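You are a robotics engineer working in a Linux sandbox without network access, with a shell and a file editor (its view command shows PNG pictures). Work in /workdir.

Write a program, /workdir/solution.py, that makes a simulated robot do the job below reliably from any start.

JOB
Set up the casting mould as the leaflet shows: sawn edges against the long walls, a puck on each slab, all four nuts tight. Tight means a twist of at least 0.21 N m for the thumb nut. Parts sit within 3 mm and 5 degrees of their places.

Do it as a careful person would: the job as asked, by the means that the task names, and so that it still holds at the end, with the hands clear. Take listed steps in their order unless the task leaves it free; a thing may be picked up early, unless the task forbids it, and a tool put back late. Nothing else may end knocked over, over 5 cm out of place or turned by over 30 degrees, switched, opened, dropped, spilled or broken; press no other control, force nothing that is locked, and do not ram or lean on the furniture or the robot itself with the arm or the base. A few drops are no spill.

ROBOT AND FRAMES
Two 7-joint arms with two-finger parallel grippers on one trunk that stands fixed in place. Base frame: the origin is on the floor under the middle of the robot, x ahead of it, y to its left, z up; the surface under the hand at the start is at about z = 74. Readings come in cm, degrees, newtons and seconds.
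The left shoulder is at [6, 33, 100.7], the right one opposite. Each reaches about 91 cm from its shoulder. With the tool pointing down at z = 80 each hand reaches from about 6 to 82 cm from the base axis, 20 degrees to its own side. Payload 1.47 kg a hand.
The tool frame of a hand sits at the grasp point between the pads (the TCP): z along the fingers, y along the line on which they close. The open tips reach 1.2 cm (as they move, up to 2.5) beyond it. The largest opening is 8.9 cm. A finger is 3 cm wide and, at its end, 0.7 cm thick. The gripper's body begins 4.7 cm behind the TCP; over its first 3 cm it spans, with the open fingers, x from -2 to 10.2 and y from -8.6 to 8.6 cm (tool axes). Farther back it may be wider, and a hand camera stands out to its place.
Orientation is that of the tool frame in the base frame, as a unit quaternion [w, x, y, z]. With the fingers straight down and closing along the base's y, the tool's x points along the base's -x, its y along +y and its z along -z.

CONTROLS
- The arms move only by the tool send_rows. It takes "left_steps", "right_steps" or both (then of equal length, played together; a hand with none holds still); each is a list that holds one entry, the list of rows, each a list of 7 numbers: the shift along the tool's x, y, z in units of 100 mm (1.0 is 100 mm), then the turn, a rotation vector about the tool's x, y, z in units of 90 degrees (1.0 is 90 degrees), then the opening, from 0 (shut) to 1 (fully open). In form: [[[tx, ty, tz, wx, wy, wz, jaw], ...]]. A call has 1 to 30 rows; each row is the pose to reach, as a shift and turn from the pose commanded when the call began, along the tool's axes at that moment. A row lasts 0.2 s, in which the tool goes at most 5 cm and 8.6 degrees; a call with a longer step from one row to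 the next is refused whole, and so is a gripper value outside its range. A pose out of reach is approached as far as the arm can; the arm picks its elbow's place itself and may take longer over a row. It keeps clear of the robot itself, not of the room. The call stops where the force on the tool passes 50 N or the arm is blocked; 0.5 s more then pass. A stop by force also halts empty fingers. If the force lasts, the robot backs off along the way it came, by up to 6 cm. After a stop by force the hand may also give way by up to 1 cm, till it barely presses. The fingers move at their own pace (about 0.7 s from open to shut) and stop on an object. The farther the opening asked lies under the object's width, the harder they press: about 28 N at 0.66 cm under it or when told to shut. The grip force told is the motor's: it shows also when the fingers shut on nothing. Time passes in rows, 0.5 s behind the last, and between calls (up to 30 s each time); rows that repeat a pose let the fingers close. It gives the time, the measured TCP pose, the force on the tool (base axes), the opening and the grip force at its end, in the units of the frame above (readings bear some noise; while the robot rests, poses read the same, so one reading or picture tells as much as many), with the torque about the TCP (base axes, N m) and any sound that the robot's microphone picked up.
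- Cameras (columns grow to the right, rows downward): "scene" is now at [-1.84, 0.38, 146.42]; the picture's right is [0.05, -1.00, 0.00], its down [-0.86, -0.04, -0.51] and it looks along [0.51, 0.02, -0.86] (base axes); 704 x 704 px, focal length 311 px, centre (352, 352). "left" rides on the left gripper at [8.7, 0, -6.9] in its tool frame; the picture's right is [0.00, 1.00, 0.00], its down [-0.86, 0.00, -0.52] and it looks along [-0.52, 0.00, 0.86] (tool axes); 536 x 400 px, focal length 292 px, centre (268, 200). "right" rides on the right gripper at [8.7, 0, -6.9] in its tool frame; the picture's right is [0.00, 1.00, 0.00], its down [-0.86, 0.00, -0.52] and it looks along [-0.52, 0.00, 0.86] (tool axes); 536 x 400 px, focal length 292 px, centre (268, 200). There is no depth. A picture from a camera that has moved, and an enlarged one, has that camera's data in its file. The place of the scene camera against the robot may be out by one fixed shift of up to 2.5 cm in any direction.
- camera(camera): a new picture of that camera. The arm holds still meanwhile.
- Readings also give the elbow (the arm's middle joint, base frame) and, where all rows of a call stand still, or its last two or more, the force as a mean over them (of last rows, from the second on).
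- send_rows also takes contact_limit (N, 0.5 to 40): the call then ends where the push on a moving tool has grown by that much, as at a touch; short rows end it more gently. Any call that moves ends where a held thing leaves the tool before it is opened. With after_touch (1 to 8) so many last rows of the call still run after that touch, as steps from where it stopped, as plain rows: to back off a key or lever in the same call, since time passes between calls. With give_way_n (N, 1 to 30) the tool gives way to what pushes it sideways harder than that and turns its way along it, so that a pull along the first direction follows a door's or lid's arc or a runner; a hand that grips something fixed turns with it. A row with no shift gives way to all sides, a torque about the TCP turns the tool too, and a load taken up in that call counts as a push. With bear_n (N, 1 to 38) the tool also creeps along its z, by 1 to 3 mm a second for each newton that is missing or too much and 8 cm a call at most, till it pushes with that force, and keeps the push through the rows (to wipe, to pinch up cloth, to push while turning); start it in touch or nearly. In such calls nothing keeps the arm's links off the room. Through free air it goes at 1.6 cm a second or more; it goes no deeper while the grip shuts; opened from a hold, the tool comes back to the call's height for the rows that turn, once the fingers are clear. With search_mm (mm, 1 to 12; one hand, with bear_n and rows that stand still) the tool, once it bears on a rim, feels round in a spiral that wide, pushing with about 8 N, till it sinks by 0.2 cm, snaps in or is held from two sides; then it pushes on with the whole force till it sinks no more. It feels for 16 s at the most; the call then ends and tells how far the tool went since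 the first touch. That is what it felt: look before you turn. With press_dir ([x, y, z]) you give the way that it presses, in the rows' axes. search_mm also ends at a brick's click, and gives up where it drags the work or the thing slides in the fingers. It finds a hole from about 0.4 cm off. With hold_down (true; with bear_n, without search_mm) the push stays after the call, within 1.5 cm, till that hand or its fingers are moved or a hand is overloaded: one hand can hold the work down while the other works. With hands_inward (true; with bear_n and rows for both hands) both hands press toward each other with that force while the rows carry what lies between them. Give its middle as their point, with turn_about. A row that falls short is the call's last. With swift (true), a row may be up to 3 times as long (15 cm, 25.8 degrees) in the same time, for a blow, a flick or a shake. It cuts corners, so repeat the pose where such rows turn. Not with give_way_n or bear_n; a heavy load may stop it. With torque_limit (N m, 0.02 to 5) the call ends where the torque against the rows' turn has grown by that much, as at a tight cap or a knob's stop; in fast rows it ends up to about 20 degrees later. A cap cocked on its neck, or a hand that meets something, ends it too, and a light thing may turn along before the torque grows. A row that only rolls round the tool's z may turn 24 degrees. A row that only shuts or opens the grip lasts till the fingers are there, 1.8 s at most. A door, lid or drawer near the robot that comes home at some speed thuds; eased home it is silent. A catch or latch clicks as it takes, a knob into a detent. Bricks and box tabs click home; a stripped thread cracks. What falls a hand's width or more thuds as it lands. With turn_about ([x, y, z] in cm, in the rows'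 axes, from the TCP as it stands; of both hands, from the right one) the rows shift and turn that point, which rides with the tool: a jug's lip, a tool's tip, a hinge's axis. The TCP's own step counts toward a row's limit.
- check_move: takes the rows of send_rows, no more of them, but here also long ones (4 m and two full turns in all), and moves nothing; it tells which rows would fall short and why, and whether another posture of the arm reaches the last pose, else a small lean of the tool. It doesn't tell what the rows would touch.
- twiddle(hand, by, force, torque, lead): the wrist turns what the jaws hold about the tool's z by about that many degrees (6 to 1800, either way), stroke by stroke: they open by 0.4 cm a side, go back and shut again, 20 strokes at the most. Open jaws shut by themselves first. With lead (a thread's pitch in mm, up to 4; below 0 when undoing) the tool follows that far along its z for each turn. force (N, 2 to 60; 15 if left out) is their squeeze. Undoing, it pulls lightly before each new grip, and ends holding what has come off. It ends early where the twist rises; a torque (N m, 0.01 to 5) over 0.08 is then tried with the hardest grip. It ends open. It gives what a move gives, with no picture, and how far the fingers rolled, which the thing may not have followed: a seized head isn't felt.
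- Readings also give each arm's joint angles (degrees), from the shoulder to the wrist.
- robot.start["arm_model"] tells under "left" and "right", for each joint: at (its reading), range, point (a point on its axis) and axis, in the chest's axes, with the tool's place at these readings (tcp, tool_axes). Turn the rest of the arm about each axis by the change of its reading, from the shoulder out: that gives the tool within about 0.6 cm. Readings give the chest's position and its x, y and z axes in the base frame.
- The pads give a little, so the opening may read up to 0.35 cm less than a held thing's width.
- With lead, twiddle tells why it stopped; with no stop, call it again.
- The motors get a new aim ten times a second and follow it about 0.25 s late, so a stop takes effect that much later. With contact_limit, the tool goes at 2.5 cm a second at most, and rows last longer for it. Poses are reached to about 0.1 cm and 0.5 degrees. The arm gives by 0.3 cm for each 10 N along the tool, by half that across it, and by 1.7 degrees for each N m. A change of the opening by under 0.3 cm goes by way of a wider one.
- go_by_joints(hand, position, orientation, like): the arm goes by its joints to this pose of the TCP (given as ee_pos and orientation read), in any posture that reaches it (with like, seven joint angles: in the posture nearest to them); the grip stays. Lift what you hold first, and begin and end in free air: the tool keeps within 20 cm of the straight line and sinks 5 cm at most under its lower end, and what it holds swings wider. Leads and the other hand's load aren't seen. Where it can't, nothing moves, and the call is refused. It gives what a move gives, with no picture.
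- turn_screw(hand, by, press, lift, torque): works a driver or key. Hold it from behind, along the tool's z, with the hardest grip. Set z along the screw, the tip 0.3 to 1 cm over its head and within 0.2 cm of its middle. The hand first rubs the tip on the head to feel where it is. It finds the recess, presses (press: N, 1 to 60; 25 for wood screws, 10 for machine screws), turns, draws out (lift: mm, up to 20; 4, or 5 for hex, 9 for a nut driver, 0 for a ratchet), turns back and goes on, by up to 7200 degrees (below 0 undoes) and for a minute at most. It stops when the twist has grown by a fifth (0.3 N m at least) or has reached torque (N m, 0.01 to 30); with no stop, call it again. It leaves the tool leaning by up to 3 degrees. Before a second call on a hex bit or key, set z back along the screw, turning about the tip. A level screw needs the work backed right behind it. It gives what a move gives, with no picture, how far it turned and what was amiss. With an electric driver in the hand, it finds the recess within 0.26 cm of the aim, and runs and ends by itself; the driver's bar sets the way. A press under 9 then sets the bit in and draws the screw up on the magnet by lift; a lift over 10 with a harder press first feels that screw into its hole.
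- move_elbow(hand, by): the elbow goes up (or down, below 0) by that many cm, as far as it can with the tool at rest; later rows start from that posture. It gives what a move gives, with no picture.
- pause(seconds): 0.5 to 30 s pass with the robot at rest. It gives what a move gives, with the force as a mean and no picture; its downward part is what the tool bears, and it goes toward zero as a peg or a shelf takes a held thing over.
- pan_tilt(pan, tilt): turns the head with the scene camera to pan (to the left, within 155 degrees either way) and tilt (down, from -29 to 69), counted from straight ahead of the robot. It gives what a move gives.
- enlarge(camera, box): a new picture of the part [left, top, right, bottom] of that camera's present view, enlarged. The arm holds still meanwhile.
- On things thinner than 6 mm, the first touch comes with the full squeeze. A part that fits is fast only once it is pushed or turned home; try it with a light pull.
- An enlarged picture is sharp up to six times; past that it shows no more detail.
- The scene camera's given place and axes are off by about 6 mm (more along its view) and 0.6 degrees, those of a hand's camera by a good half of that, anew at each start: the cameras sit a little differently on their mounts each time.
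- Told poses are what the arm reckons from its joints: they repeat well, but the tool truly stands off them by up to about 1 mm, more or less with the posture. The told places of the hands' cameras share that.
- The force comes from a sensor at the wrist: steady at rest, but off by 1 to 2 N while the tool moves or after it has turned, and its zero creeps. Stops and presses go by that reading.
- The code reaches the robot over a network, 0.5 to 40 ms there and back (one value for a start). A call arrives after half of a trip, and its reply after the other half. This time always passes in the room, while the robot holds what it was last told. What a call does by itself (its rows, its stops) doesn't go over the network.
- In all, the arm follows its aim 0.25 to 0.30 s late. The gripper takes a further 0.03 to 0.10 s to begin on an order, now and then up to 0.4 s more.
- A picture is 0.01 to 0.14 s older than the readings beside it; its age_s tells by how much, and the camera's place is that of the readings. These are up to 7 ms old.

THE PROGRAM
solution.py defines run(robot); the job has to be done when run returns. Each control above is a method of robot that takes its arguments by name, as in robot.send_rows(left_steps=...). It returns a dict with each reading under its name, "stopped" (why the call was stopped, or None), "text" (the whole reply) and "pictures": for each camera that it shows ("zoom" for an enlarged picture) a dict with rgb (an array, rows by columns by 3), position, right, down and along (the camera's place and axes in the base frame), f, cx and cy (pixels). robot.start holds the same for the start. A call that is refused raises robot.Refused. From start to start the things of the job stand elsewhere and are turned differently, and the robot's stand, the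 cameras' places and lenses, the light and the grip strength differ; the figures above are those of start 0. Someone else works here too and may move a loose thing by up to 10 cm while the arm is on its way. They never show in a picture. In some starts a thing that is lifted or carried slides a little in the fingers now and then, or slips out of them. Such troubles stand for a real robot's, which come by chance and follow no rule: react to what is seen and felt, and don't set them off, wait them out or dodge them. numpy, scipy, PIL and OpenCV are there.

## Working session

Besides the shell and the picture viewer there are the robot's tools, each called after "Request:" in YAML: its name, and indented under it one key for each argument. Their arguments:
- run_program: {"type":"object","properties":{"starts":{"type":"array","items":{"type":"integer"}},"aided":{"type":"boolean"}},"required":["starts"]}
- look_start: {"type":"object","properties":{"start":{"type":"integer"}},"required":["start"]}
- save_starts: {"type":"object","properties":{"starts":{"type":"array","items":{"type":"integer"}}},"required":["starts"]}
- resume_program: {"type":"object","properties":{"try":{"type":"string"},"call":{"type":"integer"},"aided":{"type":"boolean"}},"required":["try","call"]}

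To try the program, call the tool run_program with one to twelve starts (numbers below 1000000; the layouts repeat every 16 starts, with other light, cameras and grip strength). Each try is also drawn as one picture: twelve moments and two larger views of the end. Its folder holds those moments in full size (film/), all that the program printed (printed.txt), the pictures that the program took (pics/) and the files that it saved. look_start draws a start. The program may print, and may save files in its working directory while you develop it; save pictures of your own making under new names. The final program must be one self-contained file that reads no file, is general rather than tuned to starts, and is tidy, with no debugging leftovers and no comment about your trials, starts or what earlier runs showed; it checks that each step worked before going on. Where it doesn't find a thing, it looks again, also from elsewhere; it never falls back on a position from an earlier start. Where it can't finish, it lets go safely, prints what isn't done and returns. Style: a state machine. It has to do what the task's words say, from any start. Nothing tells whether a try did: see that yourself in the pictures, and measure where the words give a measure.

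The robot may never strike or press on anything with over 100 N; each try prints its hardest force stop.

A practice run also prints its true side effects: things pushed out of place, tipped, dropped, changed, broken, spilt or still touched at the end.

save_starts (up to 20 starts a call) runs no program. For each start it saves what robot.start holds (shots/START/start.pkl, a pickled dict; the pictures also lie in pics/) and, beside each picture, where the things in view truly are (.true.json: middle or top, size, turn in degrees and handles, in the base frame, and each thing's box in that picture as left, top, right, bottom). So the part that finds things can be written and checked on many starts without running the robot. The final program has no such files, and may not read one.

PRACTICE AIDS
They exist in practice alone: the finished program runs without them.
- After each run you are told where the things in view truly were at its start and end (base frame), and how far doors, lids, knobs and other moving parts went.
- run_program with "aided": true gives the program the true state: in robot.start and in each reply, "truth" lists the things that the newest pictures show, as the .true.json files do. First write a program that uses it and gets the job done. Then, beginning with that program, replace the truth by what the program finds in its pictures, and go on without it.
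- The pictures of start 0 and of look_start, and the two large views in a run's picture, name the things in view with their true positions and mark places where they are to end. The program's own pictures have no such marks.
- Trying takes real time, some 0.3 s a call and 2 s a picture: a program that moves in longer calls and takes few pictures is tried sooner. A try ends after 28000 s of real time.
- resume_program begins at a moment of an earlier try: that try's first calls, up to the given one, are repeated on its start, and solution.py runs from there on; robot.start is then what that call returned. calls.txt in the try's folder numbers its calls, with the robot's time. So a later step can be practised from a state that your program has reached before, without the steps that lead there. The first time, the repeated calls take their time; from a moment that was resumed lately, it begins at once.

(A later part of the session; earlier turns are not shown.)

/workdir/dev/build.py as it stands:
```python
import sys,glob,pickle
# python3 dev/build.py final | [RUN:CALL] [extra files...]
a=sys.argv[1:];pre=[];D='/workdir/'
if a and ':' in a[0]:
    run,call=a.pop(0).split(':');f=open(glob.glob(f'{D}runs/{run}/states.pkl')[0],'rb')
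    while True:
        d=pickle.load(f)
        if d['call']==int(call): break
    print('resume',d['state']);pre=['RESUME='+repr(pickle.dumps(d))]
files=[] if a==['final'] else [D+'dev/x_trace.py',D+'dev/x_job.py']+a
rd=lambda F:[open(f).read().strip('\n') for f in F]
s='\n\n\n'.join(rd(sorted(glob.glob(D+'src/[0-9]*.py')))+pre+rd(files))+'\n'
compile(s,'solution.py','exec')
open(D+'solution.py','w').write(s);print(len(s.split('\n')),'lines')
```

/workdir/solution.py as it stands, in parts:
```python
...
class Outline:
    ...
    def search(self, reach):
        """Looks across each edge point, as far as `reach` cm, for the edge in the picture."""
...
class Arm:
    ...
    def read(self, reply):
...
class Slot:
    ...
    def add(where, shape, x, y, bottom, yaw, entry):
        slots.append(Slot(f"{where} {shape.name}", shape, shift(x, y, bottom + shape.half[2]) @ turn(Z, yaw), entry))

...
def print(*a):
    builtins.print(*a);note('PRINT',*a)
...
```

Request:
run_program:
  starts: [76,77,78,79,83,90,80,81,84,87,89,91]

```text
start 76: the program ran to its end; ended at 2035 s after 1044 calls; force stops 0; side effects: none; picture: runs/023_start76/film.png
truly, at the start (base frame, cm): long mould wall middle [66.5, 35.0, 77.1], turned -14.0 degrees; long mould wall middle [60.5, 26.8, 77.1], turned -180.0 degrees; short mould wall middle [68.5, -43.8, 77.1], turned -90.0 degrees; short mould wall middle [63.4, -53.2, 76.8], turned -168.0 degrees; short mould wall middle [53.9, -53.8, 76.7], turned 29.0 degrees; red live-edge slab middle [53.0, -29.2, 76.3], turned 0.0 degrees; hold-down puck middle [42.6, -1.5, 74.8], turned 8.0 degrees; yellow live-edge slab middle [53.0, -36.7, 76.3], turned 0.0 degrees; hold-down puck middle [49.2, -7.1, 76.2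], turned -130.0 degrees; yellow live-edge slab middle [68.0, -29.2, 76.3], turned 0.0 degrees; hold-down puck middle [52.3, -15.5, 76.2], turned -92.0 degrees; red live-edge slab middle [75.4, -37.2, 76.3], turned -168.0 degrees; hold-down puck middle [41.7, -28.7, 75.2], turned 107.0 degrees; clamp bar middle [66.0, 20.5, 77.0], turned -90.0 degrees; clamp bar middle [66.0, 14.5, 77.0], turned -90.0 degrees; thumb nut middle [51.6, 17.9, 76.5], turned 89.0 degrees
truly, at the end (base frame, cm): long mould wall middle [58.4, -7.9, 78.8], turned -90.0 degrees; long mould wall middle [73.4, -7.9, 78.8], turned 90.0 degrees; short mould wall middle [65.9, -20.4, 78.8], turned -90.0 degrees; short mould wall middle [66.0, 4.6, 78.8], turned 90.0 degrees; short mould wall middle [65.9, -7.9, 78.8], turned -90.0 degrees; red live-edge slab middle [61.9, -1.6, 78.0], turned -90.0 degrees; hold-down puck middle [61.8, -1.7, 79.7], turned 9.0 degrees; yellow live-edge slab middle [61.8, -14.1, 78.0], turned -90.0 degrees; hold-down puck middle [70.0, -1.7, 79.7], turned 35.0 degrees; yellow live-edge slab middle [70.0, -1.6, 78.0], turned 90.0 degrees; red live-edge slab middle [69.9, -14.2, 78.0], turned 90.0 degrees; clamp bar middle [65.9, -1.7, 81.1], turned -90.0 degrees; clamp bar middle [65.9, -14.1, 81.1], turned -90.0 degrees; thumb nut middle [58.5, -1.7, 82.8], turned 112.0 degrees; thumb nut middle [73.3, -14.2, 82.8], turned -140.0 degrees; thumb nut middle [58.5, -14.2, 82.8], turned -98.0 degrees
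The mould is set up and all four nuts are tight.

start 77: the program ran to its end; ended at 1918 s after 961 calls; force stops 0; side effects: none; picture: runs/023_start77/film.png
truly, at the start (base frame, cm): long mould wall middle [60.5, 52.5, 77.1], turned -180.0 degrees; long mould wall middle [60.5, 46.8, 77.1], turned -180.0 degrees; short mould wall middle [68.5, -23.8, 77.1], turned -90.0 degrees; short mould wall middle [60.9, -35.7, 76.4], turned -47.0 degrees; short mould wall middle [52.5, -26.0, 77.1], turned -90.0 degrees; red live-edge slab middle [53.0, -9.2, 76.3], turned 0.0 degrees; hold-down puck middle [44.4, 13.6, 76.2], turned 104.0 degrees; yellow live-edge slab middle [53.0, -16.7, 76.3], turned 0.0 degrees; hold-down puck middle [44.2, 7.4, 76.2], turned -129.0 degrees; yellow live-edge slab middle [71.7, -8.5, 76.3], turned 18.0 degrees; hold-down puck middle [53.9, 3.5, 76.2], turned -90.0 degrees; red live-edge slab middle [68.0, -16.7, 76.3], turned 0.0 degrees; hold-down puck middle [41.3, -6.6, 75.2], turned 100.0 degrees; clamp bar middle [66.0, 40.5, 77.0], turned -90.0 degrees; clamp bar middle [66.0, 34.5, 77.0], turned -90.0 degrees; thumb nut middle [42.6, 36.7, 75.3], turned 8.0 degrees
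truly, at the end (base frame, cm): long mould wall middle [73.3, 12.1, 78.8], turned 90.0 degrees; long mould wall middle [58.4, 12.1, 78.8], turned -90.0 degrees; short mould wall middle [65.7, -0.4, 78.8], turned -91.0 degrees; short mould wall middle [65.8, 12.2, 78.8], turned 90.0 degrees; short mould wall middle [66.0, 24.6, 78.8], turned -90.0 degrees; red live-edge slab middle [69.8, 5.8, 78.0], turned 90.0 degrees; hold-down puck middle [61.8, 18.3, 79.7], turned -166.0 degrees; yellow live-edge slab middle [69.9, 18.4, 78.0], turned 90.0 degrees; hold-down puck middle [70.0, 5.8, 79.7], turned 51.0 degrees; yellow live-edge slab middle [61.8, 5.9, 78.0], turned -90.0 degrees; hold-down puck middle [70.1, 18.2, 79.7], turned -90.0 degrees; red live-edge slab middle [61.8, 18.4, 78.0], turned -90.0 degrees; hold-down puck middle [61.8, 5.8, 79.7], turned -164.0 degrees; clamp bar middle [65.8, 5.8, 81.1], turned -90.0 degrees; clamp bar middle [65.9, 18.3, 81.1], turned -90.0 degrees; thumb nut middle [58.4, 5.8, 82.8], turned 93.0 degrees
The mould is set up and all four nuts are tight.

start 78: the program ran to its end; ended at 2013 s after 1074 calls; force stops 0; side effects: none; picture: runs/023_start78/film.png
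truly, at the start (base frame, cm): long mould wall middle [60.5, 37.5, 77.1], turned -180.0 degrees; long mould wall middle [62.2, 30.2, 77.1], turned -1.0 degrees; short mould wall middle [68.5, -38.8, 77.1], turned -90.0 degrees; short mould wall middle [61.4, -50.4, 75.3], turned 90.0 degrees; short mould wall middle [52.5, -41.0, 77.1], turned -90.0 degrees; red live-edge slab middle [53.0, -24.2, 76.3], turned 0.0 degrees; hold-down puck middle [45.1, 4.8, 76.2], turned 86.0 degrees; yellow live-edge slab middle [50.1, -32.2, 76.3], turned 153.0 degrees; hold-down puck middle [41.3, -1.1, 74.8], turned 141.0 degrees; yellow live-edge slab middle [69.8, -24.0, 76.3], turned -3.0 degrees; hold-down puck middle [53.4, -13.4, 76.2], turned 46.0 degrees; red live-edge slab middle [66.9, -32.8, 76.3], turned -6.0 degrees; hold-down puck middle [46.6, -19.1, 76.2], turned 9.0 degrees; clamp bar middle [66.0, 25.5, 77.0], turned -90.0 degrees; clamp bar middle [66.0, 19.5, 77.0], turned -90.0 degrees; thumb nut middle [53.4, 25.4, 76.5], turned 76.0 degrees
truly, at the end (base frame, cm): long mould wall middle [73.3, -2.9, 78.8], turned 89.0 degrees; long mould wall middle [58.4, -2.8, 78.8], turned -91.0 degrees; short mould wall middle [66.1, 9.7, 78.8], turned -90.0 degrees; short mould wall middle [65.5, -15.4, 78.8], turned 90.0 degrees; short mould wall middle [65.7, -2.8, 78.8], turned -90.0 degrees; red live-edge slab middle [61.8, 3.6, 78.0], turned -91.0 degrees; yellow live-edge slab middle [69.9, 3.5, 78.0], turned 89.0 degrees; hold-down puck middle [61.6, -8.9, 79.7], turned -40.0 degrees; yellow live-edge slab middle [61.7, -9.0, 78.0], turned -91.0 degrees; hold-down puck middle [61.8, 3.5, 79.7], turned 45.0 degrees; red live-edge slab middle [69.8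, -9.2, 78.0], turned 89.0 degrees; hold-down puck middle [70.0, 3.5, 79.7], turned -142.0 degrees; clamp bar middle [65.9, 3.5, 81.1], turned -91.0 degrees; clamp bar middle [65.7, -9.0, 81.1], turned -90.0 degrees; thumb nut middle [58.5, 3.6, 82.8], turned 57.0 degrees; thumb nut middle [58.3, -8.9, 82.8], turned 77.0 degrees
The mould is set up and all four nuts are tight.

start 79: the program ran to its end; ended at 2092 s after 1128 calls; force stops 0; side effects: none; picture: runs/023_start79/film.png
truly, at the start (base frame, cm): long mould wall middle [70.5, 37.5, 77.1], turned -180.0 degrees; long mould wall middle [70.5, 31.8, 77.1], turned -180.0 degrees; short mould wall middle [78.5, -38.8, 77.1], turned -90.0 degrees; short mould wall middle [78.5, -51.1, 76.4], turned 133.0 degrees; short mould wall middle [56.3, -49.4, 74.5], turned 63.0 degrees; red live-edge slab middle [63.0, -24.2, 76.3], turned 0.0 degrees; hold-down puck middle [51.3, -1.0, 74.8], turned 66.0 degrees; yellow live-edge slab middle [63.0, -31.7, 76.3], turned 0.0 degrees; hold-down puck middle [57.4, -10.7, 76.2], turned -124.0 degrees; yellow live-edge slab middle [78.0, -24.2, 76.3], turned 0.0 degrees; hold-down puck middle [52.8, -12.7, 74.8], turned -143.0 degrees; red live-edge slab middle [78.0, -31.7, 76.3], turned 0.0 degrees; hold-down puck middle [63.1, -15.9, 76.2], turned 107.0 degrees; clamp bar middle [76.0, 25.5, 77.0], turned -90.0 degrees; clamp bar middle [76.0, 19.5, 77.0], turned -90.0 degrees; thumb nut middle [52.3, 27.6, 75.3], turned 105.0 degrees
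truly, at the end (base frame, cm): long mould wall middle [83.3, -2.8, 78.8], turned 90.0 degrees; long mould wall middle [68.3, -2.9, 78.8], turned -90.0 degrees; short mould wall middle [75.7, -2.8, 78.8], turned -89.0 degrees; short mould wall middle [75.9, 9.7, 78.8], turned 90.0 degrees; short mould wall middle [75.7, -15.4, 78.8], turned 90.0 degrees; red live-edge slab middle [71.7, 3.4, 78.0], turned -90.0 degrees; yellow live-edge slab middle [71.8, -9.0, 78.0], turned -90.0 degrees; hold-down puck middle [79.9, 3.4, 79.7], turned -5.0 degrees; yellow live-edge slab middle [79.8, 3.5, 78.0], turned 90.0 degrees; red live-edge slab middle [79.9, -9.2, 78.0], turned 90.0 degrees; hold-down puck middle [71.8, 3.4, 79.7], turned 122.0 degrees; clamp bar middle [75.8, 3.4, 81.1], turned -90.0 degrees; clamp bar middle [75.8, -9.1, 81.1], turned -90.0 degrees; thumb nut middle [68.4, -9.1, 82.8], turned -46.0 degrees; thumb nut middle [83.2, 3.4, 82.8], turned 109.0 degrees; thumb nut middle [68.4, 3.4, 82.8], turned 105.0 degrees
The mould is set up and all four nuts are tight.

start 83: the program ran to its end; ended at 2198 s after 1168 calls; force stops 0; side effects: none; picture: runs/023_start83/film.png
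truly, at the start (base frame, cm): long mould wall middle [70.2, 55.4, 75.7], turned 5.0 degrees; long mould wall middle [66.2, 44.6, 77.1], turned 11.0 degrees; short mould wall middle [78.5, -28.8, 77.1], turned -90.0 degrees; short mould wall middle [75.6, -40.9, 75.7], turned -111.0 degrees; short mould wall middle [58.7, -36.0, 77.1], turned -91.0 degrees; red live-edge slab middle [63.0, -14.2, 76.3], turned 0.0 degrees; hold-down puck middle [54.4, 12.3, 76.2], turned -150.0 degrees; yellow live-edge slab middle [59.1, -23.7, 76.3], turned 176.0 degrees; hold-down puck middle [60.8, 8.1, 76.2], turned 47.0 degrees; yellow live-edge slab middle [81.9, -12.9, 76.3], turned -167.0 degrees; hold-down puck middle [58.2, 3.0, 76.2], turned -162.0 degrees; red live-edge slab middle [78.0, -21.7, 76.3], turned 0.0 degrees; hold-down puck middle [51.7, -4.5, 75.2], turned 77.0 degrees; clamp bar middle [76.0, 35.5, 77.0], turned -90.0 degrees; clamp bar middle [76.0, 29.5, 77.0], turned -90.0 degrees; thumb nut middle [62.8, 36.5, 76.5], turned 97.0 degrees
truly, at the end (base frame, cm): long mould wall middle [68.6, 7.1, 78.8], turned -89.0 degrees; long mould wall middle [83.5, 7.3, 78.8], turned 91.0 degrees; short mould wall middle [76.2, -5.3, 78.8], turned -89.0 degrees; short mould wall middle [76.1, 7.1, 78.8], turned -89.0 degrees; short mould wall middle [75.8, 19.7, 78.8], turned 91.0 degrees; red live-edge slab middle [71.9, 13.3, 78.0], turned -89.0 degrees; yellow live-edge slab middle [79.9, 13.4, 78.0], turned 91.0 degrees; hold-down puck middle [71.9, 13.4, 79.7], turned 168.0 degrees; yellow live-edge slab middle [72.1, 0.9, 78.0], turned -89.0 degrees; red live-edge slab middle [80.1, 1.0, 78.0], turned 91.0 degrees; hold-down puck middle [72.1,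 1.0, 79.7], turned -128.0 degrees; clamp bar middle [75.9, 13.5, 81.1], turned -89.0 degrees; clamp bar middle [76.2, 1.0, 81.1], turned -89.0 degrees; thumb nut middle [68.5, 13.4, 82.8], turned 138.0 degrees; thumb nut middle [68.7, 0.9, 82.8], turned -15.0 degrees; thumb nut middle [83.3, 13.6, 82.8], turned 132.0 degrees
The mould is set up and all four nuts are tight.

start 90: the program ran to its end; ended at 2351 s after 1256 calls; force stops 0; side effects: none; picture: runs/023_start90/film.png
truly, at the start (base frame, cm): long mould wall middle [74.4, 30.7, 77.1], turned 1.0 degrees; long mould wall middle [65.5, 26.8, 77.1], turned -180.0 degrees; short mould wall middle [68.2, -54.7, 76.6], turned -13.0 degrees; short mould wall middle [59.5, -53.4, 76.7], turned 151.0 degrees; red live-edge slab middle [58.0, -29.2, 76.3], turned 0.0 degrees; hold-down puck middle [49.4, -7.4, 76.2], turned -173.0 degrees; yellow live-edge slab middle [58.0, -36.7, 76.3], turned 0.0 degrees; hold-down puck middle [58.1, -11.4, 76.2], turned 76.0 degrees; yellow live-edge slab middle [73.0, -29.2, 76.3], turned 0.0 degrees; hold-down puck middle [46.9, -15.8, 74.8], turned -110.0 degrees; red live-edge slab middle [73.0, -36.7, 76.3], turned 0.0 degrees; hold-down puck middle [51.1, -23.9, 76.2], turned 73.0 degrees; clamp bar middle [71.0, 20.5, 77.0], turned -90.0 degrees; clamp bar middle [71.0, 14.5, 77.0], turned -90.0 degrees; thumb nut middle [54.0, 20.5, 76.5], turned -90.0 degrees; thumb nut middle [51.5, 12.5, 76.5], turned 92.0 degrees
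truly, at the end (base frame, cm): long mould wall middle [63.4, -7.8, 78.8], turned -90.0 degrees; long mould wall middle [78.3, -7.9, 78.8], turned 90.0 degrees; short mould wall middle [70.7, -20.3, 78.8], turned -90.0 degrees; short mould wall middle [70.8, -7.8, 78.8], turned 90.0 degrees; short mould wall middle [70.9, 4.7, 78.8], turned 90.0 degrees; red live-edge slab middle [74.9, -14.0, 78.0], turned 90.0 degrees; yellow live-edge slab middle [66.8, -14.0, 78.0], turned -90.0 degrees; yellow live-edge slab middle [74.9, -1.6, 78.0], turned 89.0 degrees; hold-down puck middle [66.7, -14.1, 79.7], turned -101.0 degrees; red live-edge slab middle [66.9, -1.6, 78.0], turned -90.0 degrees; hold-down puck middle [74.9, -14.2, 79.7], turned -60.0 degrees; clamp bar middle [70.9, -1.7, 81.1], turned -90.0 degrees; clamp bar middle [70.8, -14.1, 81.1], turned -90.0 degrees; thumb nut middle [63.4, -14.1, 82.8], turned -38.0 degrees; thumb nut middle [78.2, -14.2, 82.8], turned -3.0 degrees; thumb nut middle [78.3, -1.7, 82.8], turned 116.0 degrees
Trouble: stopped in row 8 (left hand): the held thing left the tool; the commanded pose is now the measured one
The mould is set up and all four nuts are tight.

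start 80: the program ran to its end; ended at 2229 s after 1086 calls; force stops 0; side effects: none; picture: runs/023_start80/film.png
truly, at the start (base frame, cm): long mould wall middle [41.1, 44.8, 76.7], turned 142.0 degrees; long mould wall middle [45.5, 31.8, 77.1], turned -180.0 degrees; short mould wall middle [53.5, -38.8, 77.1], turned -90.0 degrees; short mould wall middle [58.9, -49.7, 76.6], turned 159.0 degrees; short mould wall middle [41.9, -49.3, 74.5], turned 99.0 degrees; red live-edge slab middle [38.0, -24.2, 76.3], turned 0.0 degrees; hold-down puck middle [29.1, -1.9, 76.2], turned -152.0 degrees; yellow live-edge slab middle [36.9, -34.3, 76.3], turned 6.0 degrees; hold-down puck middle [27.1, -6.6, 74.8], turned 43.0 degrees; yellow live-edge slab middle [53.0, -24.2, 76.3], turned 0.0 degrees; hold-down puck middle [27.7, -12.9, 74.8], turned -134.0 degrees; red live-edge slab middle [50.6, -32.7, 76.3], turned 12.0 degrees; hold-down puck middle [33.4, -14.6, 76.2], turned 94.0 degrees; clamp bar middle [42.9, 14.9, 76.0], turned -89.0 degrees; clamp bar middle [46.6, 20.0, 77.0], turned 92.0 degrees; thumb nut middle [39.3, 24.9, 76.5], turned 174.0 degrees
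truly, at the end (base frame, cm): long mould wall middle [43.6, -2.9, 78.8], turned -90.0 degrees; long mould wall middle [58.5, -3.0, 78.8], turned 90.0 degrees; short mould wall middle [51.2, -2.9, 78.8], turned 90.0 degrees; short mould wall middle [51.1, 9.6, 78.8], turned -90.0 degrees; short mould wall middle [51.0, -15.5, 78.8], turned -90.0 degrees; red live-edge slab middle [54.9, -9.2, 78.0], turned 90.0 degrees; hold-down puck middle [55.1, -9.3, 79.7], turned -17.0 degrees; yellow live-edge slab middle [47.0, -9.2, 78.0], turned -91.0 degrees; hold-down puck middle [47.1, 3.3, 79.7], turned -137.0 degrees; yellow live-edge slab middle [55.0, 3.3, 78.0], turned 90.0 degrees; hold-down puck middle [46.9, -9.2, 79.7], turned 61.0 degrees; red live-edge slab middle [47.0, 3.4, 78.0], turned -90.0 degrees; hold-down puck middle [55.2, 3.2, 79.7], turned 153.0 degrees; clamp bar middle [51.1, 3.3, 81.1], turned -90.0 degrees; clamp bar middle [51.0, -9.2, 81.1], turned 89.0 degrees; thumb nut middle [58.4, -9.3, 82.8], turned 164.0 degrees
Trouble: no free way for the right hand
Trouble: the clamp bar slipped out of the fingers
The mould is set up and all four nuts are tight.

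start 81: the program ran to its end; ended at 2417 s after 1292 calls; force stops 0; side effects: none; picture: runs/023_start81/film.png
truly, at the start (base frame, cm): long mould wall middle [70.5, 47.5, 77.1], turned -180.0 degrees; long mould wall middle [70.5, 41.8, 77.1], turned -180.0 degrees; short mould wall middle [78.5, -28.8, 77.1], turned -90.0 degrees; short mould wall middle [69.6, -40.3, 75.7], turned -98.0 degrees; short mould wall middle [58.1, -33.6, 77.1], turned 80.0 degrees; red live-edge slab middle [63.0, -14.2, 76.3], turned 0.0 degrees; hold-down puck middle [63.2, 11.5, 76.2], turned -86.0 degrees; yellow live-edge slab middle [56.3, -24.6, 76.3], turned 162.0 degrees; hold-down puck middle [55.3, 4.1, 76.2], turned -73.0 degrees; yellow live-edge slab middle [78.0, -14.2, 76.3], turned 0.0 degrees; hold-down puck middle [62.0, -1.1, 76.2], turned -7.0 degrees; red live-edge slab middle [78.0, -21.7, 76.3], turned 0.0 degrees; hold-down puck middle [62.2, -7.3, 76.2], turned -118.0 degrees; clamp bar middle [76.0, 35.5, 77.0], turned -90.0 degrees; clamp bar middle [71.0, 25.7, 76.5], turned -85.0 degrees; thumb nut middle [62.8, 36.6, 76.5], turned -68.0 degrees
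truly, at the end (base frame, cm): long mould wall middle [83.5, 7.6, 78.8], turned 91.0 degrees; long mould wall middle [68.6, 7.3, 78.8], turned -89.0 degrees; short mould wall middle [75.9, 7.4, 78.8], turned -89.0 degrees; short mould wall middle [76.2, -5.1, 78.8], turned -89.0 degrees; short mould wall middle [75.7, 19.9, 78.8], turned -89.0 degrees; red live-edge slab middle [71.8, 13.6, 78.0], turned -89.0 degrees; hold-down puck middle [80.2, 1.3, 79.7], turned -145.0 degrees; yellow live-edge slab middle [79.9, 13.7, 78.0], turned 91.0 degrees; yellow live-edge slab middle [72.1, 1.1, 78.0], turned -89.0 degrees; red live-edge slab middle [80.1, 1.2, 78.0], turned 91.0 degrees; hold-down puck middle [72.2, 1.2, 79.7], turned -11.0 degrees; clamp bar middle [76.2, 1.2, 81.1], turned -89.0 degrees; clamp bar middle [75.9, 13.7, 81.1], turned -89.0 degrees; thumb nut middle [83.5, 1.3, 82.8], turned 20.0 degrees; thumb nut middle [68.7, 1.0, 82.8], turned 102.0 degrees; thumb nut middle [83.3, 13.8, 82.8], turned -131.0 degrees
Trouble: stopped in row 9 (left hand): the held thing left the tool; the commanded pose is now the measured one
The mould is set up and all four nuts are tight.

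start 84: the program ran to its end; ended at 2153 s after 1133 calls; force stops 0; side effects: none; picture: runs/023_start84/film.png
truly, at the start (base frame, cm): long mould wall middle [61.7, 52.5, 76.8], turned -21.0 degrees; long mould wall middle [65.5, 41.8, 77.1], turned -180.0 degrees; short mould wall middle [67.4, -36.2, 77.1], turned 174.0 degrees; short mould wall middle [78.1, -41.8, 75.7], turned -129.0 degrees; short mould wall middle [56.0, -37.1, 77.0], turned 27.0 degrees; red live-edge slab middle [58.0, -14.2, 76.3], turned 0.0 degrees; hold-down puck middle [55.5, 6.1, 76.2], turned -8.0 degrees; yellow live-edge slab middle [56.6, -20.4, 76.3], turned 179.0 degrees; hold-down puck middle [55.4, 1.6, 76.2], turned -152.0 degrees; yellow live-edge slab middle [73.0, -14.2, 76.3], turned 0.0 degrees; hold-down puck middle [50.6, -1.3, 76.2], turned 42.0 degrees; red live-edge slab middle [78.9, -27.8, 76.3], turned -83.0 degrees; hold-down puck middle [55.5, -6.9, 76.2], turned -56.0 degrees; clamp bar middle [71.0, 35.5, 77.0], turned -90.0 degrees; clamp bar middle [69.5, 25.4, 76.5], turned -85.0 degrees; thumb nut middle [52.1, 31.8, 76.5], turned -60.0 degrees
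truly, at the end (base frame, cm): long mould wall middle [78.3, 7.1, 78.8], turned 90.0 degrees; long mould wall middle [63.3, 7.2, 78.8], turned -90.0 degrees; short mould wall middle [70.8, 19.7, 78.8], turned 90.0 degrees; short mould wall middle [70.7, -5.3, 78.8], turned -90.0 degrees; short mould wall middle [70.7, 7.1, 78.8], turned -91.0 degrees; red live-edge slab middle [74.8, 0.9, 78.0], turned 90.0 degrees; yellow live-edge slab middle [74.9, 13.4, 78.0], turned 89.0 degrees; hold-down puck middle [66.8, 13.4, 79.7], turned -62.0 degrees; yellow live-edge slab middle [66.7, 0.9, 78.0], turned -90.0 degrees; hold-down puck middle [75.0, 13.4, 79.7], turned -153.0 degrees; red live-edge slab middle [66.8, 13.4, 78.0], turned -91.0 degrees; clamp bar middle [70.7, 1.0, 81.1], turned -91.0 degrees; clamp bar middle [70.8, 13.4, 81.1], turned -90.0 degrees; thumb nut middle [63.4, 13.5, 82.8], turned -74.0 degrees; thumb nut middle [63.4, 1.0, 82.8], turned -74.0 degrees; thumb nut middle [78.2, 0.9, 82.8], turned 24.0 degrees
The mould is set up and all four nuts are tight.

start 87: the program ran to its end; ended at 2225 s after 1190 calls; force stops 0; side effects: none; picture: runs/023_start87/film.png
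truly, at the start (base frame, cm): long mould wall middle [65.5, 37.5, 77.1], turned -180.0 degrees; long mould wall middle [65.5, 31.8, 77.1], turned -180.0 degrees; short mould wall middle [73.5, -38.8, 77.1], turned -90.0 degrees; short mould wall middle [66.9, -49.9, 75.3], turned -90.0 degrees; short mould wall middle [46.6, -42.8, 74.5], turned 5.0 degrees; red live-edge slab middle [58.0, -24.2, 76.3], turned 0.0 degrees; hold-down puck middle [57.2, 1.0, 76.2], turned 157.0 degrees; yellow live-edge slab middle [58.6, -35.6, 76.3], turned 159.0 degrees; hold-down puck middle [46.6, -1.7, 75.2], turned -88.0 degrees; yellow live-edge slab middle [75.3, -22.7, 76.3], turned 14.0 degrees; hold-down puck middle [50.5, -10.4, 76.2], turned -136.0 degrees; red live-edge slab middle [73.0, -31.7, 76.3], turned 0.0 degrees; hold-down puck middle [47.6, -15.3, 74.8], turned -170.0 degrees; clamp bar middle [75.7, 24.7, 77.0], turned -111.0 degrees; clamp bar middle [74.5, 15.6, 76.0], turned -89.0 degrees; thumb nut middle [58.4, 24.7, 76.5], turned -61.0 degrees
truly, at the end (base frame, cm): long mould wall middle [78.3, -3.0, 78.8], turned 90.0 degrees; long mould wall middle [63.4, -3.0, 78.8], turned -90.0 degrees; short mould wall middle [70.8, 9.5, 78.8], turned -90.0 degrees; short mould wall middle [70.8, -3.0, 78.8], turned -90.0 degrees; short mould wall middle [70.7, -15.5, 78.8], turned 90.0 degrees; red live-edge slab middle [66.8, 3.2, 78.0], turned -90.0 degrees; yellow live-edge slab middle [74.9, 3.3, 78.0], turned 89.0 degrees; yellow live-edge slab middle [66.8, -9.2, 78.0], turned -90.0 degrees; red live-edge slab middle [74.9, -9.3, 78.0], turned 90.0 degrees; clamp bar middle [70.8, -9.1, 81.1], turned -91.0 degrees; clamp bar middle [70.9,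 3.3, 81.1], turned -91.0 degrees; thumb nut middle [63.5, 3.4, 82.8], turned -21.0 degrees; thumb nut middle [78.3, 3.2, 82.8], turned -117.0 degrees; thumb nut middle [63.4, -9.1, 82.8], turned -7.0 degrees; thumb nut middle [78.2, -9.3, 82.8], turned -5.0 degrees
The mould is set up and all four nuts are tight.

start 89: the program ran to its end; ended at 2147 s after 1152 calls; force stops 0; side effects: none; picture: runs/023_start89/film.png
truly, at the start (base frame, cm): long mould wall middle [70.4, 47.0, 76.6], turned -45.0 degrees; long mould wall middle [70.5, 31.8, 77.1], turned -180.0 degrees; short mould wall middle [78.5, -38.8, 77.1], turned -90.0 degrees; short mould wall middle [70.0, -51.1, 75.7], turned -62.0 degrees; short mould wall middle [58.6, -46.9, 77.0], turned -167.0 degrees; red live-edge slab middle [58.4, -21.5, 76.3], turned 90.0 degrees; hold-down puck middle [53.0, 2.0, 75.2], turned -85.0 degrees; yellow live-edge slab middle [63.1, -35.0, 76.3], turned 0.0 degrees; hold-down puck middle [52.8, -6.2, 75.4], turned 101.0 degrees; yellow live-edge slab middle [78.0, -24.2, 76.3], turned 0.0 degrees; hold-down puck middle [54.8, -12.2, 76.2], turned -37.0 degrees; red live-edge slab middle [78.0, -31.7, 76.3], turned 0.0 degrees; hold-down puck middle [52.8, -18.7, 75.3], turned 98.0 degrees; clamp bar middle [76.0, 25.5, 77.0], turned -90.0 degrees; clamp bar middle [76.0, 19.5, 77.0], turned -90.0 degrees; thumb nut middle [51.9, 28.4, 75.3], turned 153.0 degrees
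truly, at the end (base frame, cm): long mould wall middle [68.4, -2.8, 78.8], turned -90.0 degrees; long mould wall middle [83.4, -2.8, 78.8], turned 90.0 degrees; short mould wall middle [75.8, -15.3, 78.8], turned -90.0 degrees; short mould wall middle [75.8, -2.8, 78.8], turned -90.0 degrees; short mould wall middle [75.9, 9.7, 78.8], turned -90.0 degrees; red live-edge slab middle [79.9, -9.2, 78.0], turned 90.0 degrees; yellow live-edge slab middle [71.8, -9.0, 78.0], turned -90.0 degrees; hold-down puck middle [71.9, 3.4, 79.7], turned -82.0 degrees; yellow live-edge slab middle [79.9, 3.4, 78.0], turned 90.0 degrees; hold-down puck middle [80.1, 3.3, 79.7], turned 83.0 degrees; red live-edge slab middle [71.8, 3.4, 78.0], turned -90.0 degrees; hold-down puck middle [80.0, -9.1, 79.7], turned -79.0 degrees; clamp bar middle [75.8, 3.4, 81.1], turned -90.0 degrees; clamp bar middle [75.9, -9.1, 81.1], turned -90.0 degrees; thumb nut middle [68.5, -9.1, 82.8], turned -27.0 degrees; thumb nut middle [68.5, 3.4, 82.8], turned 163.0 degrees
The mould is set up and all four nuts are tight.

start 91: the program ran to its end; ended at 2049 s after 1082 calls; force stops 0; side effects: none; picture: runs/023_start91/film.png
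truly, at the start (base frame, cm): long mould wall middle [67.9, 45.3, 77.1], turned 13.0 degrees; long mould wall middle [65.5, 36.8, 77.1], turned -180.0 degrees; short mould wall middle [73.5, -33.8, 77.1], turned -90.0 degrees; short mould wall middle [83.2, -37.5, 75.7], turned -5.0 degrees; short mould wall middle [56.6, -45.5, 74.5], turned 96.0 degrees; red live-edge slab middle [54.6, -17.6, 76.3], turned -175.0 degrees; hold-down puck middle [52.7, 9.4, 76.2], turned 72.0 degrees; yellow live-edge slab middle [58.3, -29.4, 76.3], turned 18.0 degrees; hold-down puck middle [49.6, 1.8, 76.2], turned -95.0 degrees; yellow live-edge slab middle [73.0, -19.2, 76.3], turned 0.0 degrees; hold-down puck middle [49.8, -4.7, 76.2], turned 69.0 degrees; red live-edge slab middle [73.0, -26.7, 76.3], turned 0.0 degrees; hold-down puck middle [54.0, -12.5, 76.2], turned -90.0 degrees; clamp bar middle [71.0, 30.5, 77.0], turned -90.0 degrees; clamp bar middle [71.0, 24.5, 77.0], turned -90.0 degrees; thumb nut middle [49.2, 28.3, 76.5], turned 107.0 degrees
truly, at the end (base frame, cm): long mould wall middle [63.3, 2.1, 78.8], turned -90.0 degrees; long mould wall middle [78.2, 2.1, 78.8], turned 90.0 degrees; short mould wall middle [70.8, 14.6, 78.8], turned -90.0 degrees; short mould wall middle [70.7, -10.5, 78.8], turned 90.0 degrees; short mould wall middle [70.8, 2.0, 78.8], turned 90.0 degrees; red live-edge slab middle [66.7, 8.4, 78.0], turned -90.0 degrees; hold-down puck middle [66.8, -4.1, 79.7], turned 147.0 degrees; yellow live-edge slab middle [66.7, -4.1, 78.0], turned -90.0 degrees; hold-down puck middle [74.9, 8.4, 79.7], turned 70.0 degrees; yellow live-edge slab middle [74.8, 8.3, 78.0], turned 90.0 degrees; red live-edge slab middle [74.8, -4.2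, 78.0], turned 90.0 degrees; hold-down puck middle [66.7, 8.4, 79.7], turned -46.0 degrees; clamp bar middle [70.8, 8.4, 81.1], turned -90.0 degrees; clamp bar middle [70.7, -4.1, 81.1], turned -90.0 degrees; thumb nut middle [78.2, 8.4, 82.8], turned -121.0 degrees; thumb nut middle [63.4, 8.4, 82.8], turned -71.0 degrees
The mould is set up and all four nuts are tight.
```

```bash
cd /workdir; dev/cinch '023_*' | awk '/==/{printf "\n%s ",$2;next}{n=NF; printf "[%s %s %s %s|%s] ",$(n-5),$(n-4),$(n-3),$(n-2),$n}'; echo; for r in 90 80 81; do dev/sm 023_start$r | grep -B1 -A1 '!!' | cut -c1-260; done; dev/hard '023_*' 2>/dev/null | cut -c1-170 | tail -14
```

```text
023_start76 [43 39 36 49|-5] [39 28 34 57|-5] [33 42* 21 56*|3] [42 40 43 57|8] 
023_start77 [29 42 31 29|1] [31 46 37 62|3] [37 34 36 31|0] [22 41 37 39|1] 
023_start78 [34 30 36 42|0] [25 15 16 10|0] [23 22 27 35|0] [22* 14* 30* 27|-6] [25* 15* 26* 28|-3] [17 23 27 46|0] 
023_start79 [39 27 27 54|3] [10 32 40 34|-2] [26 36 31 30|-2] [29 34 36 51*|0] 
023_start80 [32* 36 48 58*|0] [34 39 42 43|2] [46 50 45 47|0] [15* 43* 41* 28|-3] 
023_start81 [35 34 43 35|2] [26 32 35 42|5] [38 44 35 40|2] [41 42 33 35|2] [26 43 24 39|-1] 
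023_start83 [24 32 37 32|4] [17 24* 40 56|1] [41 29 42 48|6] [37* 26 42 39|4] [34 30 40* 34|0] 
023_start84 [22 36 38 44|1] [22* 43 28* 54*|1] [32 31 28 38|1] [24 39 35 42*|0] 
023_start87 [10 11 14 19|-1] [38 23 35 43|0] [28 18 40 38|0] [20* 38 43 34|0] [34 33 36 47|0] 
023_start89 [19 10 19* 20|-3] [23* 36 35 43|-2] [25 29 33 54|3] [24 37 33 46|-2] [27 52 30 41|3] 
023_start90 [17 18 9 12|-3] [20 15 19 13|-2] [19 28 37 43|-1] [35 22 23 34|-4] [30 24 15 18|-2] 
023_start91 [28 29 24 40|-2] [26 26 35* 47|-3] [21 22 37 54|0] [50 44* 42* 48*|7] 
#72 157s flwall l:80/50>-90/50 s-4 $3.8 97 94 [down]
  !!#82 stopped in row 8 (left hand): the held thing left the tool; the c [put_#82] [surv#88] m86w
#136 274s flwall l:79/50>-90/50 s-4 $4.2 96 95 [down] 95 95 [ands] m87w 84w(0.3) m80w 88
--
#1095 2046s nrtnut r:90/15>150/15 s-0 $0.0 93 m74 43(0.4)v133 83w(1.0) [tigh#1116] m76 92 m83 93 m82 92 m84 95 [revi#1231] m72w 90w 92w 95w 95w 91w 69wv139 67wv139 69wv139 65wv139 78w 66wv139 90w 91w 92w 93w
  !!#1256  is set up and all four nuts are tight.
#76 172s nlwall l:142/5>-90/0 s0 $0.2 97 94 m92 94
  !!#92 no free way for the right hand [put_#92] 94 [surv#106] m93w 98w
#151 311s nlwall l:-39/5>90/0 s0 $0.3 97 92 m92 94 m93 98
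--
#480 980s lcbar r:1/15>-180/15 s-2 $1.7 91 93
  !!#492 the clamp bar slipped out of the fingers [put_#492] [surv#499] m75w 92w 90w 91w 92w 94w 68wv102 72w 71w 68wv102 71w 91w 73w
#546 1089s lcbar r:1/28>0/28 s-2 $1.8 87 90 m75 89 m77 82w m74 95
--
#952 1953s nrtnut r:-180/14>165/38 s-1 $0.4 93 m88 90 [tigh#970] m75 86 m84 90 m86 90 m86 89 [revi#1060] m79w 90w 93w 94w 91w 96w 67wv154 72w 72w 67wv154 74w 66wv154 93w 89w 89w 94w
  !!#1086  is set up and all four nuts are tight.
#485 913s lcbar l:5/6>80/0 s3 $3.4 91 81 [down]
  !!#498 stopped in row 9 (left hand): the held thing left the tool; the c [put_#498] [surv#505] m73w 87w 95w 94w 94w 93w 69wv92 78w 79w 61wv92 72w 92w 62wv92
#550 1032s lcbar l:6/28>0/28 s2 $2.8 97 91 m85 83 m73 94
--
#1141 2122s nrtnut l:166/22>46/30 s-1 $0.9 81 m63v135 86 [tigh#1159] m70 93 m77 88 m75 91 m76 90 [revi#1266] m73w 88w 92w 94w 94w 92w 70w 75w 70w 63wv140 64wv140 64wv140 89w 86w 93w 94w
  !!#1292  is set up and all four nuts are tight.
```

View /workdir/runs/023_start81/film.png

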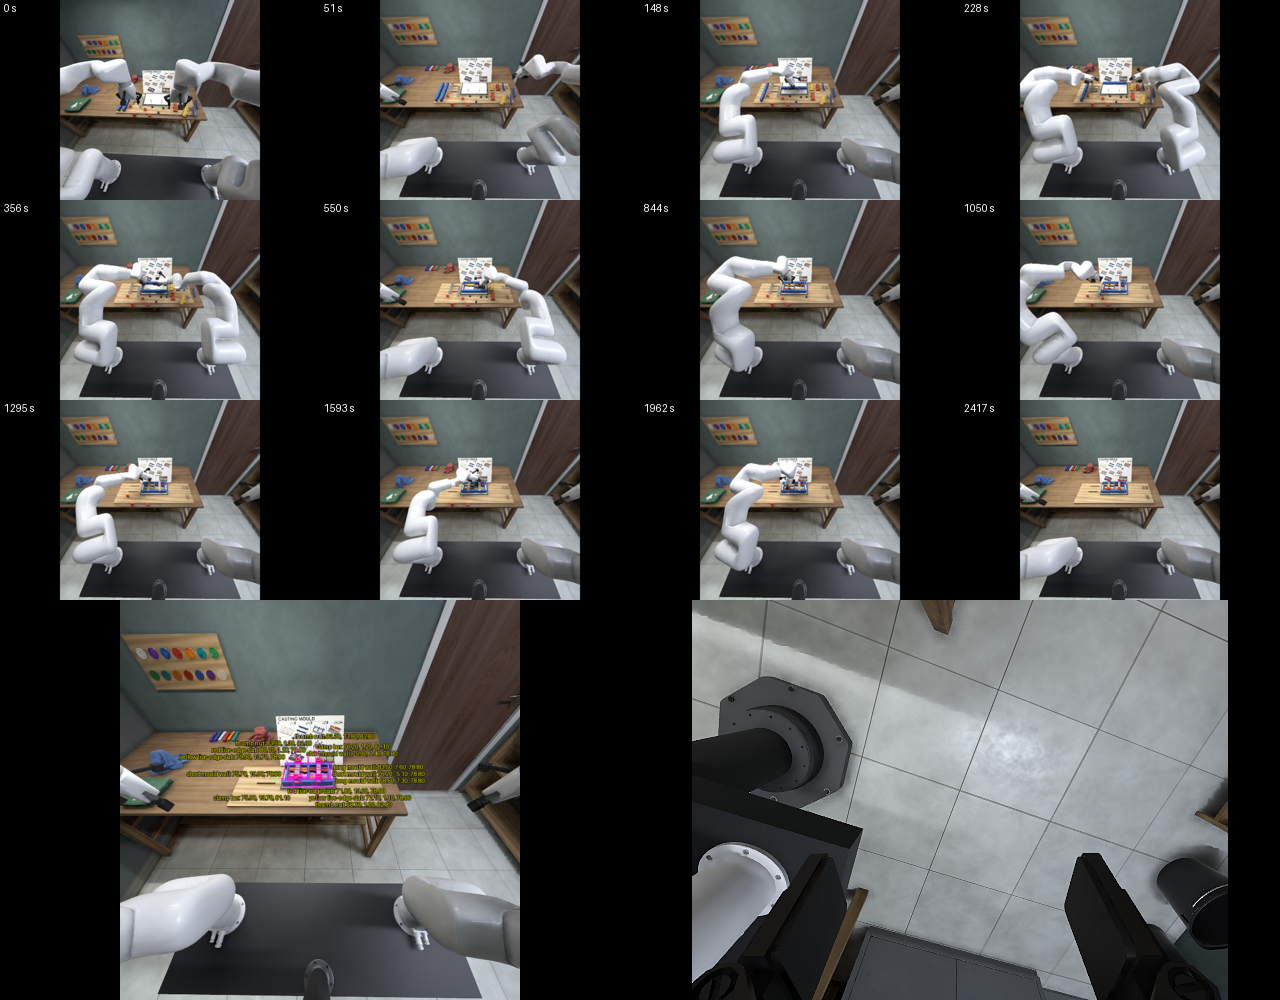

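```bash
cd /workdir && sed 's/seq if len(seq)<12 else .*\[-8:\])/seq),sqs,gs[0],gs[-1]/; s/if float(sq)>20: /if float(sq)>17: sqs=sq;/' dev/cinch > dev/cinchf && chmod +x dev/cinchf && dev/cinchf 023_start90; dev/cinchf 023_start78; dev/cinchf 023_start87; dev/cinchf 023_start89; grep -c . runs/023_start90/trace.txt;  grep "STATE tighten" runs/023_start{90,78}/trace.txt | cut -c1-80
```

```text
== 023_start90
 #749 5 16 24 22 21 33 24 17* 32 17 12 16 21 15 -2 -6 12 25 26 26 35 30 27 34 21* 21 22 17 18 9 12 22.0 3.16 3.16 | -3
 #789 -9 8 12 5 -7 20* 19 23 27 24* 34 19 22 22 17 12 -4 9 -1 5 9 28* 30 27 35 30 27 20 15 19 13 21.8 3.16 3.2 | -2
 #955 2 23 18 24 19 28 37 43 21.7 3.08 3.08 | -1
 #1092 0 20 25 25 24 22 18 20 16* 16 17 7 6 2 11 21 27 17 35 30* 25 34 22* 23 18 21 21 11 1* 3 -2 8 26 35 22 23 34 22.1 3.16 3.16 | -4
 #1228 -1 8 9 6 11 12 16 14 14 19 23 33 33 34 31 28 18 20 21 20 14* 18 17* 10 12 5 5 4 30 24 21 36 28 30 24 15 18 22.0 3.16 3.2 | -2
== 023_start78
 #583 1 7 10 8 11 13 13 15 14 17 13 28 26 20 27 23 21 18 24 23 16 18 11 8 3 -7 34 30 36 42 23.2 3.12 3.08 | 0
 #746 -2 8 10 8 7 7* 16 15 17 17 22 22 20 27 39 32 27 19 21 27 14 19 13 16 8 1 6 6 26 30 33* 27 27 25 15 16 10 22.6 3.2 3.2 | 0
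 #860 -6* 4* 10* 8* 8* 5* 9* 3 -1 13 13* 18* 23 22 27 35 22.9 3.2 3.04 | 0
 #906 1* 35 28 28 30 32 21 23 22 18 15 20 7 5 1 20 22 40 29* 24* 24 28 14 23 22 18 12* 5* 5* 1 7 12 21* 22* 14* 30* 27 22.7 3.04 3.16 | -6
 #1016 -8* 5* 3* 4* 3 0* -2 8* 14* 14* 14* 25* 15* 26* 28 23.1 3.2 3.04 | -3
 #1044 -3* 33* 24* 17* 17* 16* 12* 17 13 1 5 1 3 -4 17 23 27 46 22.8 3.08 3.12 | 0
== 023_start87
 #720 7 2 6 8 5 3 8 5 4 0 5 6 5 4 5 -2 2 5 4 4 -1 6 5 6 6 9 8 10 11 14 19 28.6 3.08 3.04 | -1
 #753 -2 9 0 18 28 17 38 31 38 23 35 43 27.8 3.16 3.08 | 0
 #930 0 1 0 2 1 0 3 0 1 -2 -1 0 1 1 1 5 5 9 9 13 14 17 15 14 28 18 40 38 27.0 3.08 3.04 | 0
 #1046 6* 18* 17* 20* 23 30 24* 20* 18* 21* 12* 11* 8* 6 -2* 1 20* 38 43 34 27.6 3.16 3.08 | 0
 #1160 0 18 20 18 13 13 12 10 6 -6 3 14 14 26 25 34 33 36 47 27.4 3.2 3.08 | 0
== 023_start89
 #678 -4 -5 -4 0 0 0 -2 -3 -2 -1 -2 -3 -4 2 4 -2 0 -4 -5 1 2 6 -1 4 7 10 10 19 10 19* 20 22.7 3.08 3.04 | -3
 #694 -13 13 29 23* 36 35 43 22.5 3.08 3.04 | -2
 #886 2 3 4 12 12 14 32 25 29 33 54 22.7 3.12 3.08 | 3
 #1015 -2 10 12 14 18 17* 23* 28 28 24 37 33 46 22.6 3.17 3.08 | -2
 #1123 2 25 21 25 29 29 30 34 27 52 30 41 22.5 3.08 3.08 | 3
1643
runs/023_start90/trace.txt:#583 1108s STATE tighten far left thumb nut wall 1775
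runs/023_start90/trace.txt:#811 1503s STATE tighten far right thumb nut wall 309
runs/023_start90/trace.txt:#976 1813s STATE tighten near left thumb nut wall 376
runs/023_start90/trace.txt:#1116 2085s STATE tighten near right thumb nut wall 4
runs/023_start78/trace.txt:#457 877s STATE tighten far left thumb nut wall 1424 
runs/023_start78/trace.txt:#606 1153s STATE tighten far right thumb nut wall 225
runs/023_start78/trace.txt:#769 1444s STATE tighten near left thumb nut wall 305
runs/023_start78/trace.txt:#927 1730s STATE tighten near right thumb nut wall 36
```

```bash
cd /workdir && W=190 dev/tr 023_start80 86 94 q | grep -v "> view"; python3 dev/build.py final; python3 - <<'E'
import ast,re,collections
s=open('/workdir/solution.py').read();t=ast.parse(s)
words=collections.Counter(re.findall(r'[A-Za-z_]\w*',s))
names=set()
for n in ast.walk(t):
    if isinstance(n,(ast.FunctionDef,ast.ClassDef)): names.add(n.name)
    if isinstance(n,ast.Name) and isinstance(n.ctx,ast.Store): names.add(n.id)
    if isinstance(n,ast.Attribute) and isinstance(n.ctx,ast.Store): names.add(n.attr)
    if isinstance(n,ast.alias): names.add(n.asname or n.name)
loads=collections.Counter([n.id for n in ast.walk(t) if isinstance(n,ast.Name) and isinstance(n.ctx,ast.Load)]+[n.attr for n in ast.walk(t) if isinstance(n,ast.Attribute) and isinstance(n.ctx,ast.Load)])
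print('unused',[n for n in names if not loads[n]])
for f in ast.walk(t):
    if isinstance(f,ast.FunctionDef):
        L={n.id for n in ast.walk(f) if isinstance(n,ast.Name) and isinstance(n.ctx,ast.Load)}
        S={n.id for n in ast.walk(f) if isinstance(n,ast.Name) and isinstance(n.ctx,ast.Store)}|{a.arg for a in f.args.args}
        u=S-L-{'_','self'}
        if u: print(f.name,u)
print(max(map(len,s.splitlines())),sum(len(l)>125 for l in s.splitlines()))
print([l.strip() for l in s.splitlines() if re.search(r'print\(|open\(|pickle|imwrite',l)])
print([l.strip() for l in s.splitlines() if '#' in l and '----' not in l])
E
head -30 solution.py
```

```text
#86 194s > l 2r p [41.09 44.83 78.46] f [0.2 -0.1 0.1] t [-0.13 -0.1 0 ] gap 2.4 26.6 q [34 6 -54 148 20 32 105]
#87 194s track long wall 1 v [24] 0.94 d [0.04 0.01 -0.08 -0.02 0.39 -0.15]
#88 196s > l 4r L7 p [41.13 44.87 79.97] f [-0.3 -0.2 -2.4] t [0.02 -0.04 0 ] gap 2.4 26.5 q [35 2 -56 148 12 34 110]
#88 196s STATE deliver near long wall wall 374 cpu 45
#88 196s STATE fit_in near long wall wall 374 cpu 45
#89 202s > l 30r p [45.18 6.52 88.01] f [0.1 0.4 -2. ] t [-0.03 0.07 -0.05] gap 2.4 27.0 q [74 10 -41 123 7 51 -15]
#90 206s > l 13r p [46.16 -3.01 87.21] f [0.3 0 -1.7] t [0.01 0.06 -0.02] gap 2.4 27.2 q [70 22 -31 108 14 54 -57]
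#91 206s track base plate 2 v [25] 0.92 d [-0.01 0.02 0 0 0 0.01]
#91 206s track long wall 1 v [25] 0.94 d [0.06 0.01 -0.11 0.05 0.59 -0.08]
#92 206s > r go_by_joints {'hand': 'right'} p [35.04 -55.96 101.74] f [0. 0 0.4] t [-0.15 0.12 -0.07] gap 8.87 0.1 q [-6 -30 -31 134 -7 66 -52]
#92 206s PRINT Trouble: no free way for the right hand
#92 206s STATE put_back near long wall wall 393 cpu 45
#94 209s > l 2r L7 p [46.14 -3.01 87.69] f [-0.1 0.1 -2. ] t [-0.01 -0.01 -0.01] gap 2.4 27.4 q [70 21 -31 108 13 54 -58]
2951 lines
unused ['_', 'squeeze', '__init__']
anywhere {'joints'}
posture_for {'obstacles'}
tour {'views'}
136 14
['print(f"Trouble: {trouble}")', 'print("Not done: " + ", ".join(undone) if undone else "The mould is set up and all four nuts are tight.")']
['# Poses: 4 x 4 matrices, lengths in cm, angles in degrees', '# Arm kinematics', '# Shapes of the kit and of the gripper', '# Pictures, and fitting shapes to their edges', '# Finding things in pictures', '# The robot: arms, moves and pictures', '# What is known of the bench', '# Planning how a part gets from where it lies to its place', '# Looking', "# Each: the spot looked at (from the board's origin, on the left), distance, facing and lean.", '# Handling', '# The thumb nuts', '# The job, as a state machine: each state does one step, checks it and returns the next state']
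import collections
import copy
import dataclasses
import functools
import itertools

import cv2
import numpy as np
from scipy import ndimage
from scipy.optimize import least_squares
from scipy.spatial.transform import Rotation

cv2.setNumThreads(1)

# ---------------------------------------------------------------------------
# Poses: 4 x 4 matrices, lengths in cm, angles in degrees
# ---------------------------------------------------------------------------

X, Y, Z = np.eye(3)


def unit(v):
    return v / (np.linalg.norm(v, axis=-1, keepdims=True) + 1e-12)


def pose(R=None, p=(0, 0, 0)):
    T = np.eye(4)
    T[:3, 3] = p
    if R is not None:
        T[:3, :3] = R
```

```bash
cd /workdir && grep -n "posture_for" src/*.py | cut -c1-200; awk 'length>125{print FILENAME":"FNR": "$0}' src/*.py
```

```text
src/50_rig.py:220:    def posture_for(self, arm, goal, obstacles, onward=anywhere):
src/50_rig.py:241:        posture = self.posture_for(arm, goal, obstacles, onward)
src/62_choose.py:34:            if all(self.rig.posture_for(c.arm, backed(c.pick.tool, STANDOFF), c.pick.site.obstacles, self.can_carry(c))
src/62_choose.py:95:                    and self.rig.posture_for(arms[k], path[0], obstacles, self.can_reach(arms[k], *path)) is not None):
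src/62_choose.py:149:            if self.rig.posture_for(hold.arm, start, obstacles, onward) is not None:
src/65_eyes.py:30:            if self.rig.posture_for(arm, T, obstacles) is not None:
src/70_hands.py:144:            if len(arms) == 2 or self.rig.posture_for(arm, lookout @ inv(arm.grip), obstacles, onward) is not None:
src/30_shapes.py:246:     shape.rows = wall.rows[(np.abs(off_middle) < GROOVE_WIDTH / 2 + 0.05) & (wall.point[:, 1] > 0) & (wall.tangent[:, 2] == 0)]
src/40_vision.py:104:         hits = [self.blockers.first_hit(apply(self.T, CAMERA_CASE * r), apply(self.T, 120 * r)) for r in np.array_split(rays, 8)]
src/40_vision.py:151:         keep[keep] = view.shows(apply(body.T, points[keep]), Solids.joined([b.solids() for b in others] + [body.solids().grown(-0.06)]))
src/40_vision.py:266:                         levers.append(np.c_[-lever(gradient, points, eye[:3, 3], eye[:3, :3]), lens][:, :len(columns[owner])])
src/40_vision.py:286:         outlines = [Outline(v, b, scenery, by_colour).search(1.5 * tolerance + b.shape.chamfer / 2) for v in views for b in bodies]
src/55_bench.py:187:             if shape.round and (spot[0] > self.board.p[0] - 13 or obstacles.solids.distance((spot + 3.5 * Z)[None])[0] < 3.45):
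src/55_bench.py:203:         return Site(body.shape, poses, self.obstacles(body), 0, [0.1 * (T[2, 3] - TABLE_TOP - 13) for T in poses], (1.0,), True)
src/60_plan.py:179:     bounds = np.array([grips.cost + sum((site.strains(arm).min(0, initial=np.inf) if i is None else site.strains(arm)[i]).min(0)
src/65_eyes.py:24:         other_hand = Hull.joined([gripper(FULL_GAP).moved(T) for T in (other.T, backed(other.T, STANDOFF), raised(other.T, -6))])
src/65_eyes.py:84:         bench.leaflet = find_leaflet(self.zoom_on(bench.board, (10, 32), (-28, 28), (-2, 26)), plate, bench.board) or bench.leaflet
src/65_eyes.py:190:         spread = [0.6, 0.6, 0.02, 0.1, 0.1, 0.01 if body.shape.round and upright else 5] if flat else [0.4, 0.4, 0.1, 3, 3, 5]
src/65_eyes.py:200:         views = [self.look_at(arm, body.p, distance, towards + swerve, lean) for swerve, lean in ((-50, 55), (0, 15), (50, 55))]
src/70_hands.py:204:             high, far = (frame @ shift(x, arm.side, z) @ T for x, z in ((0, 3.5), (self.bench.plate.p[0] + STUD_X - wall.p[0], 7)))
src/70_hands.py:207:         rig.drive({arm: line(arm.T, frame @ shift(0, 0.5 * arm.side, 0) @ T, 0.5) for arm, T in holds.items()}, contact_limit=5)
```

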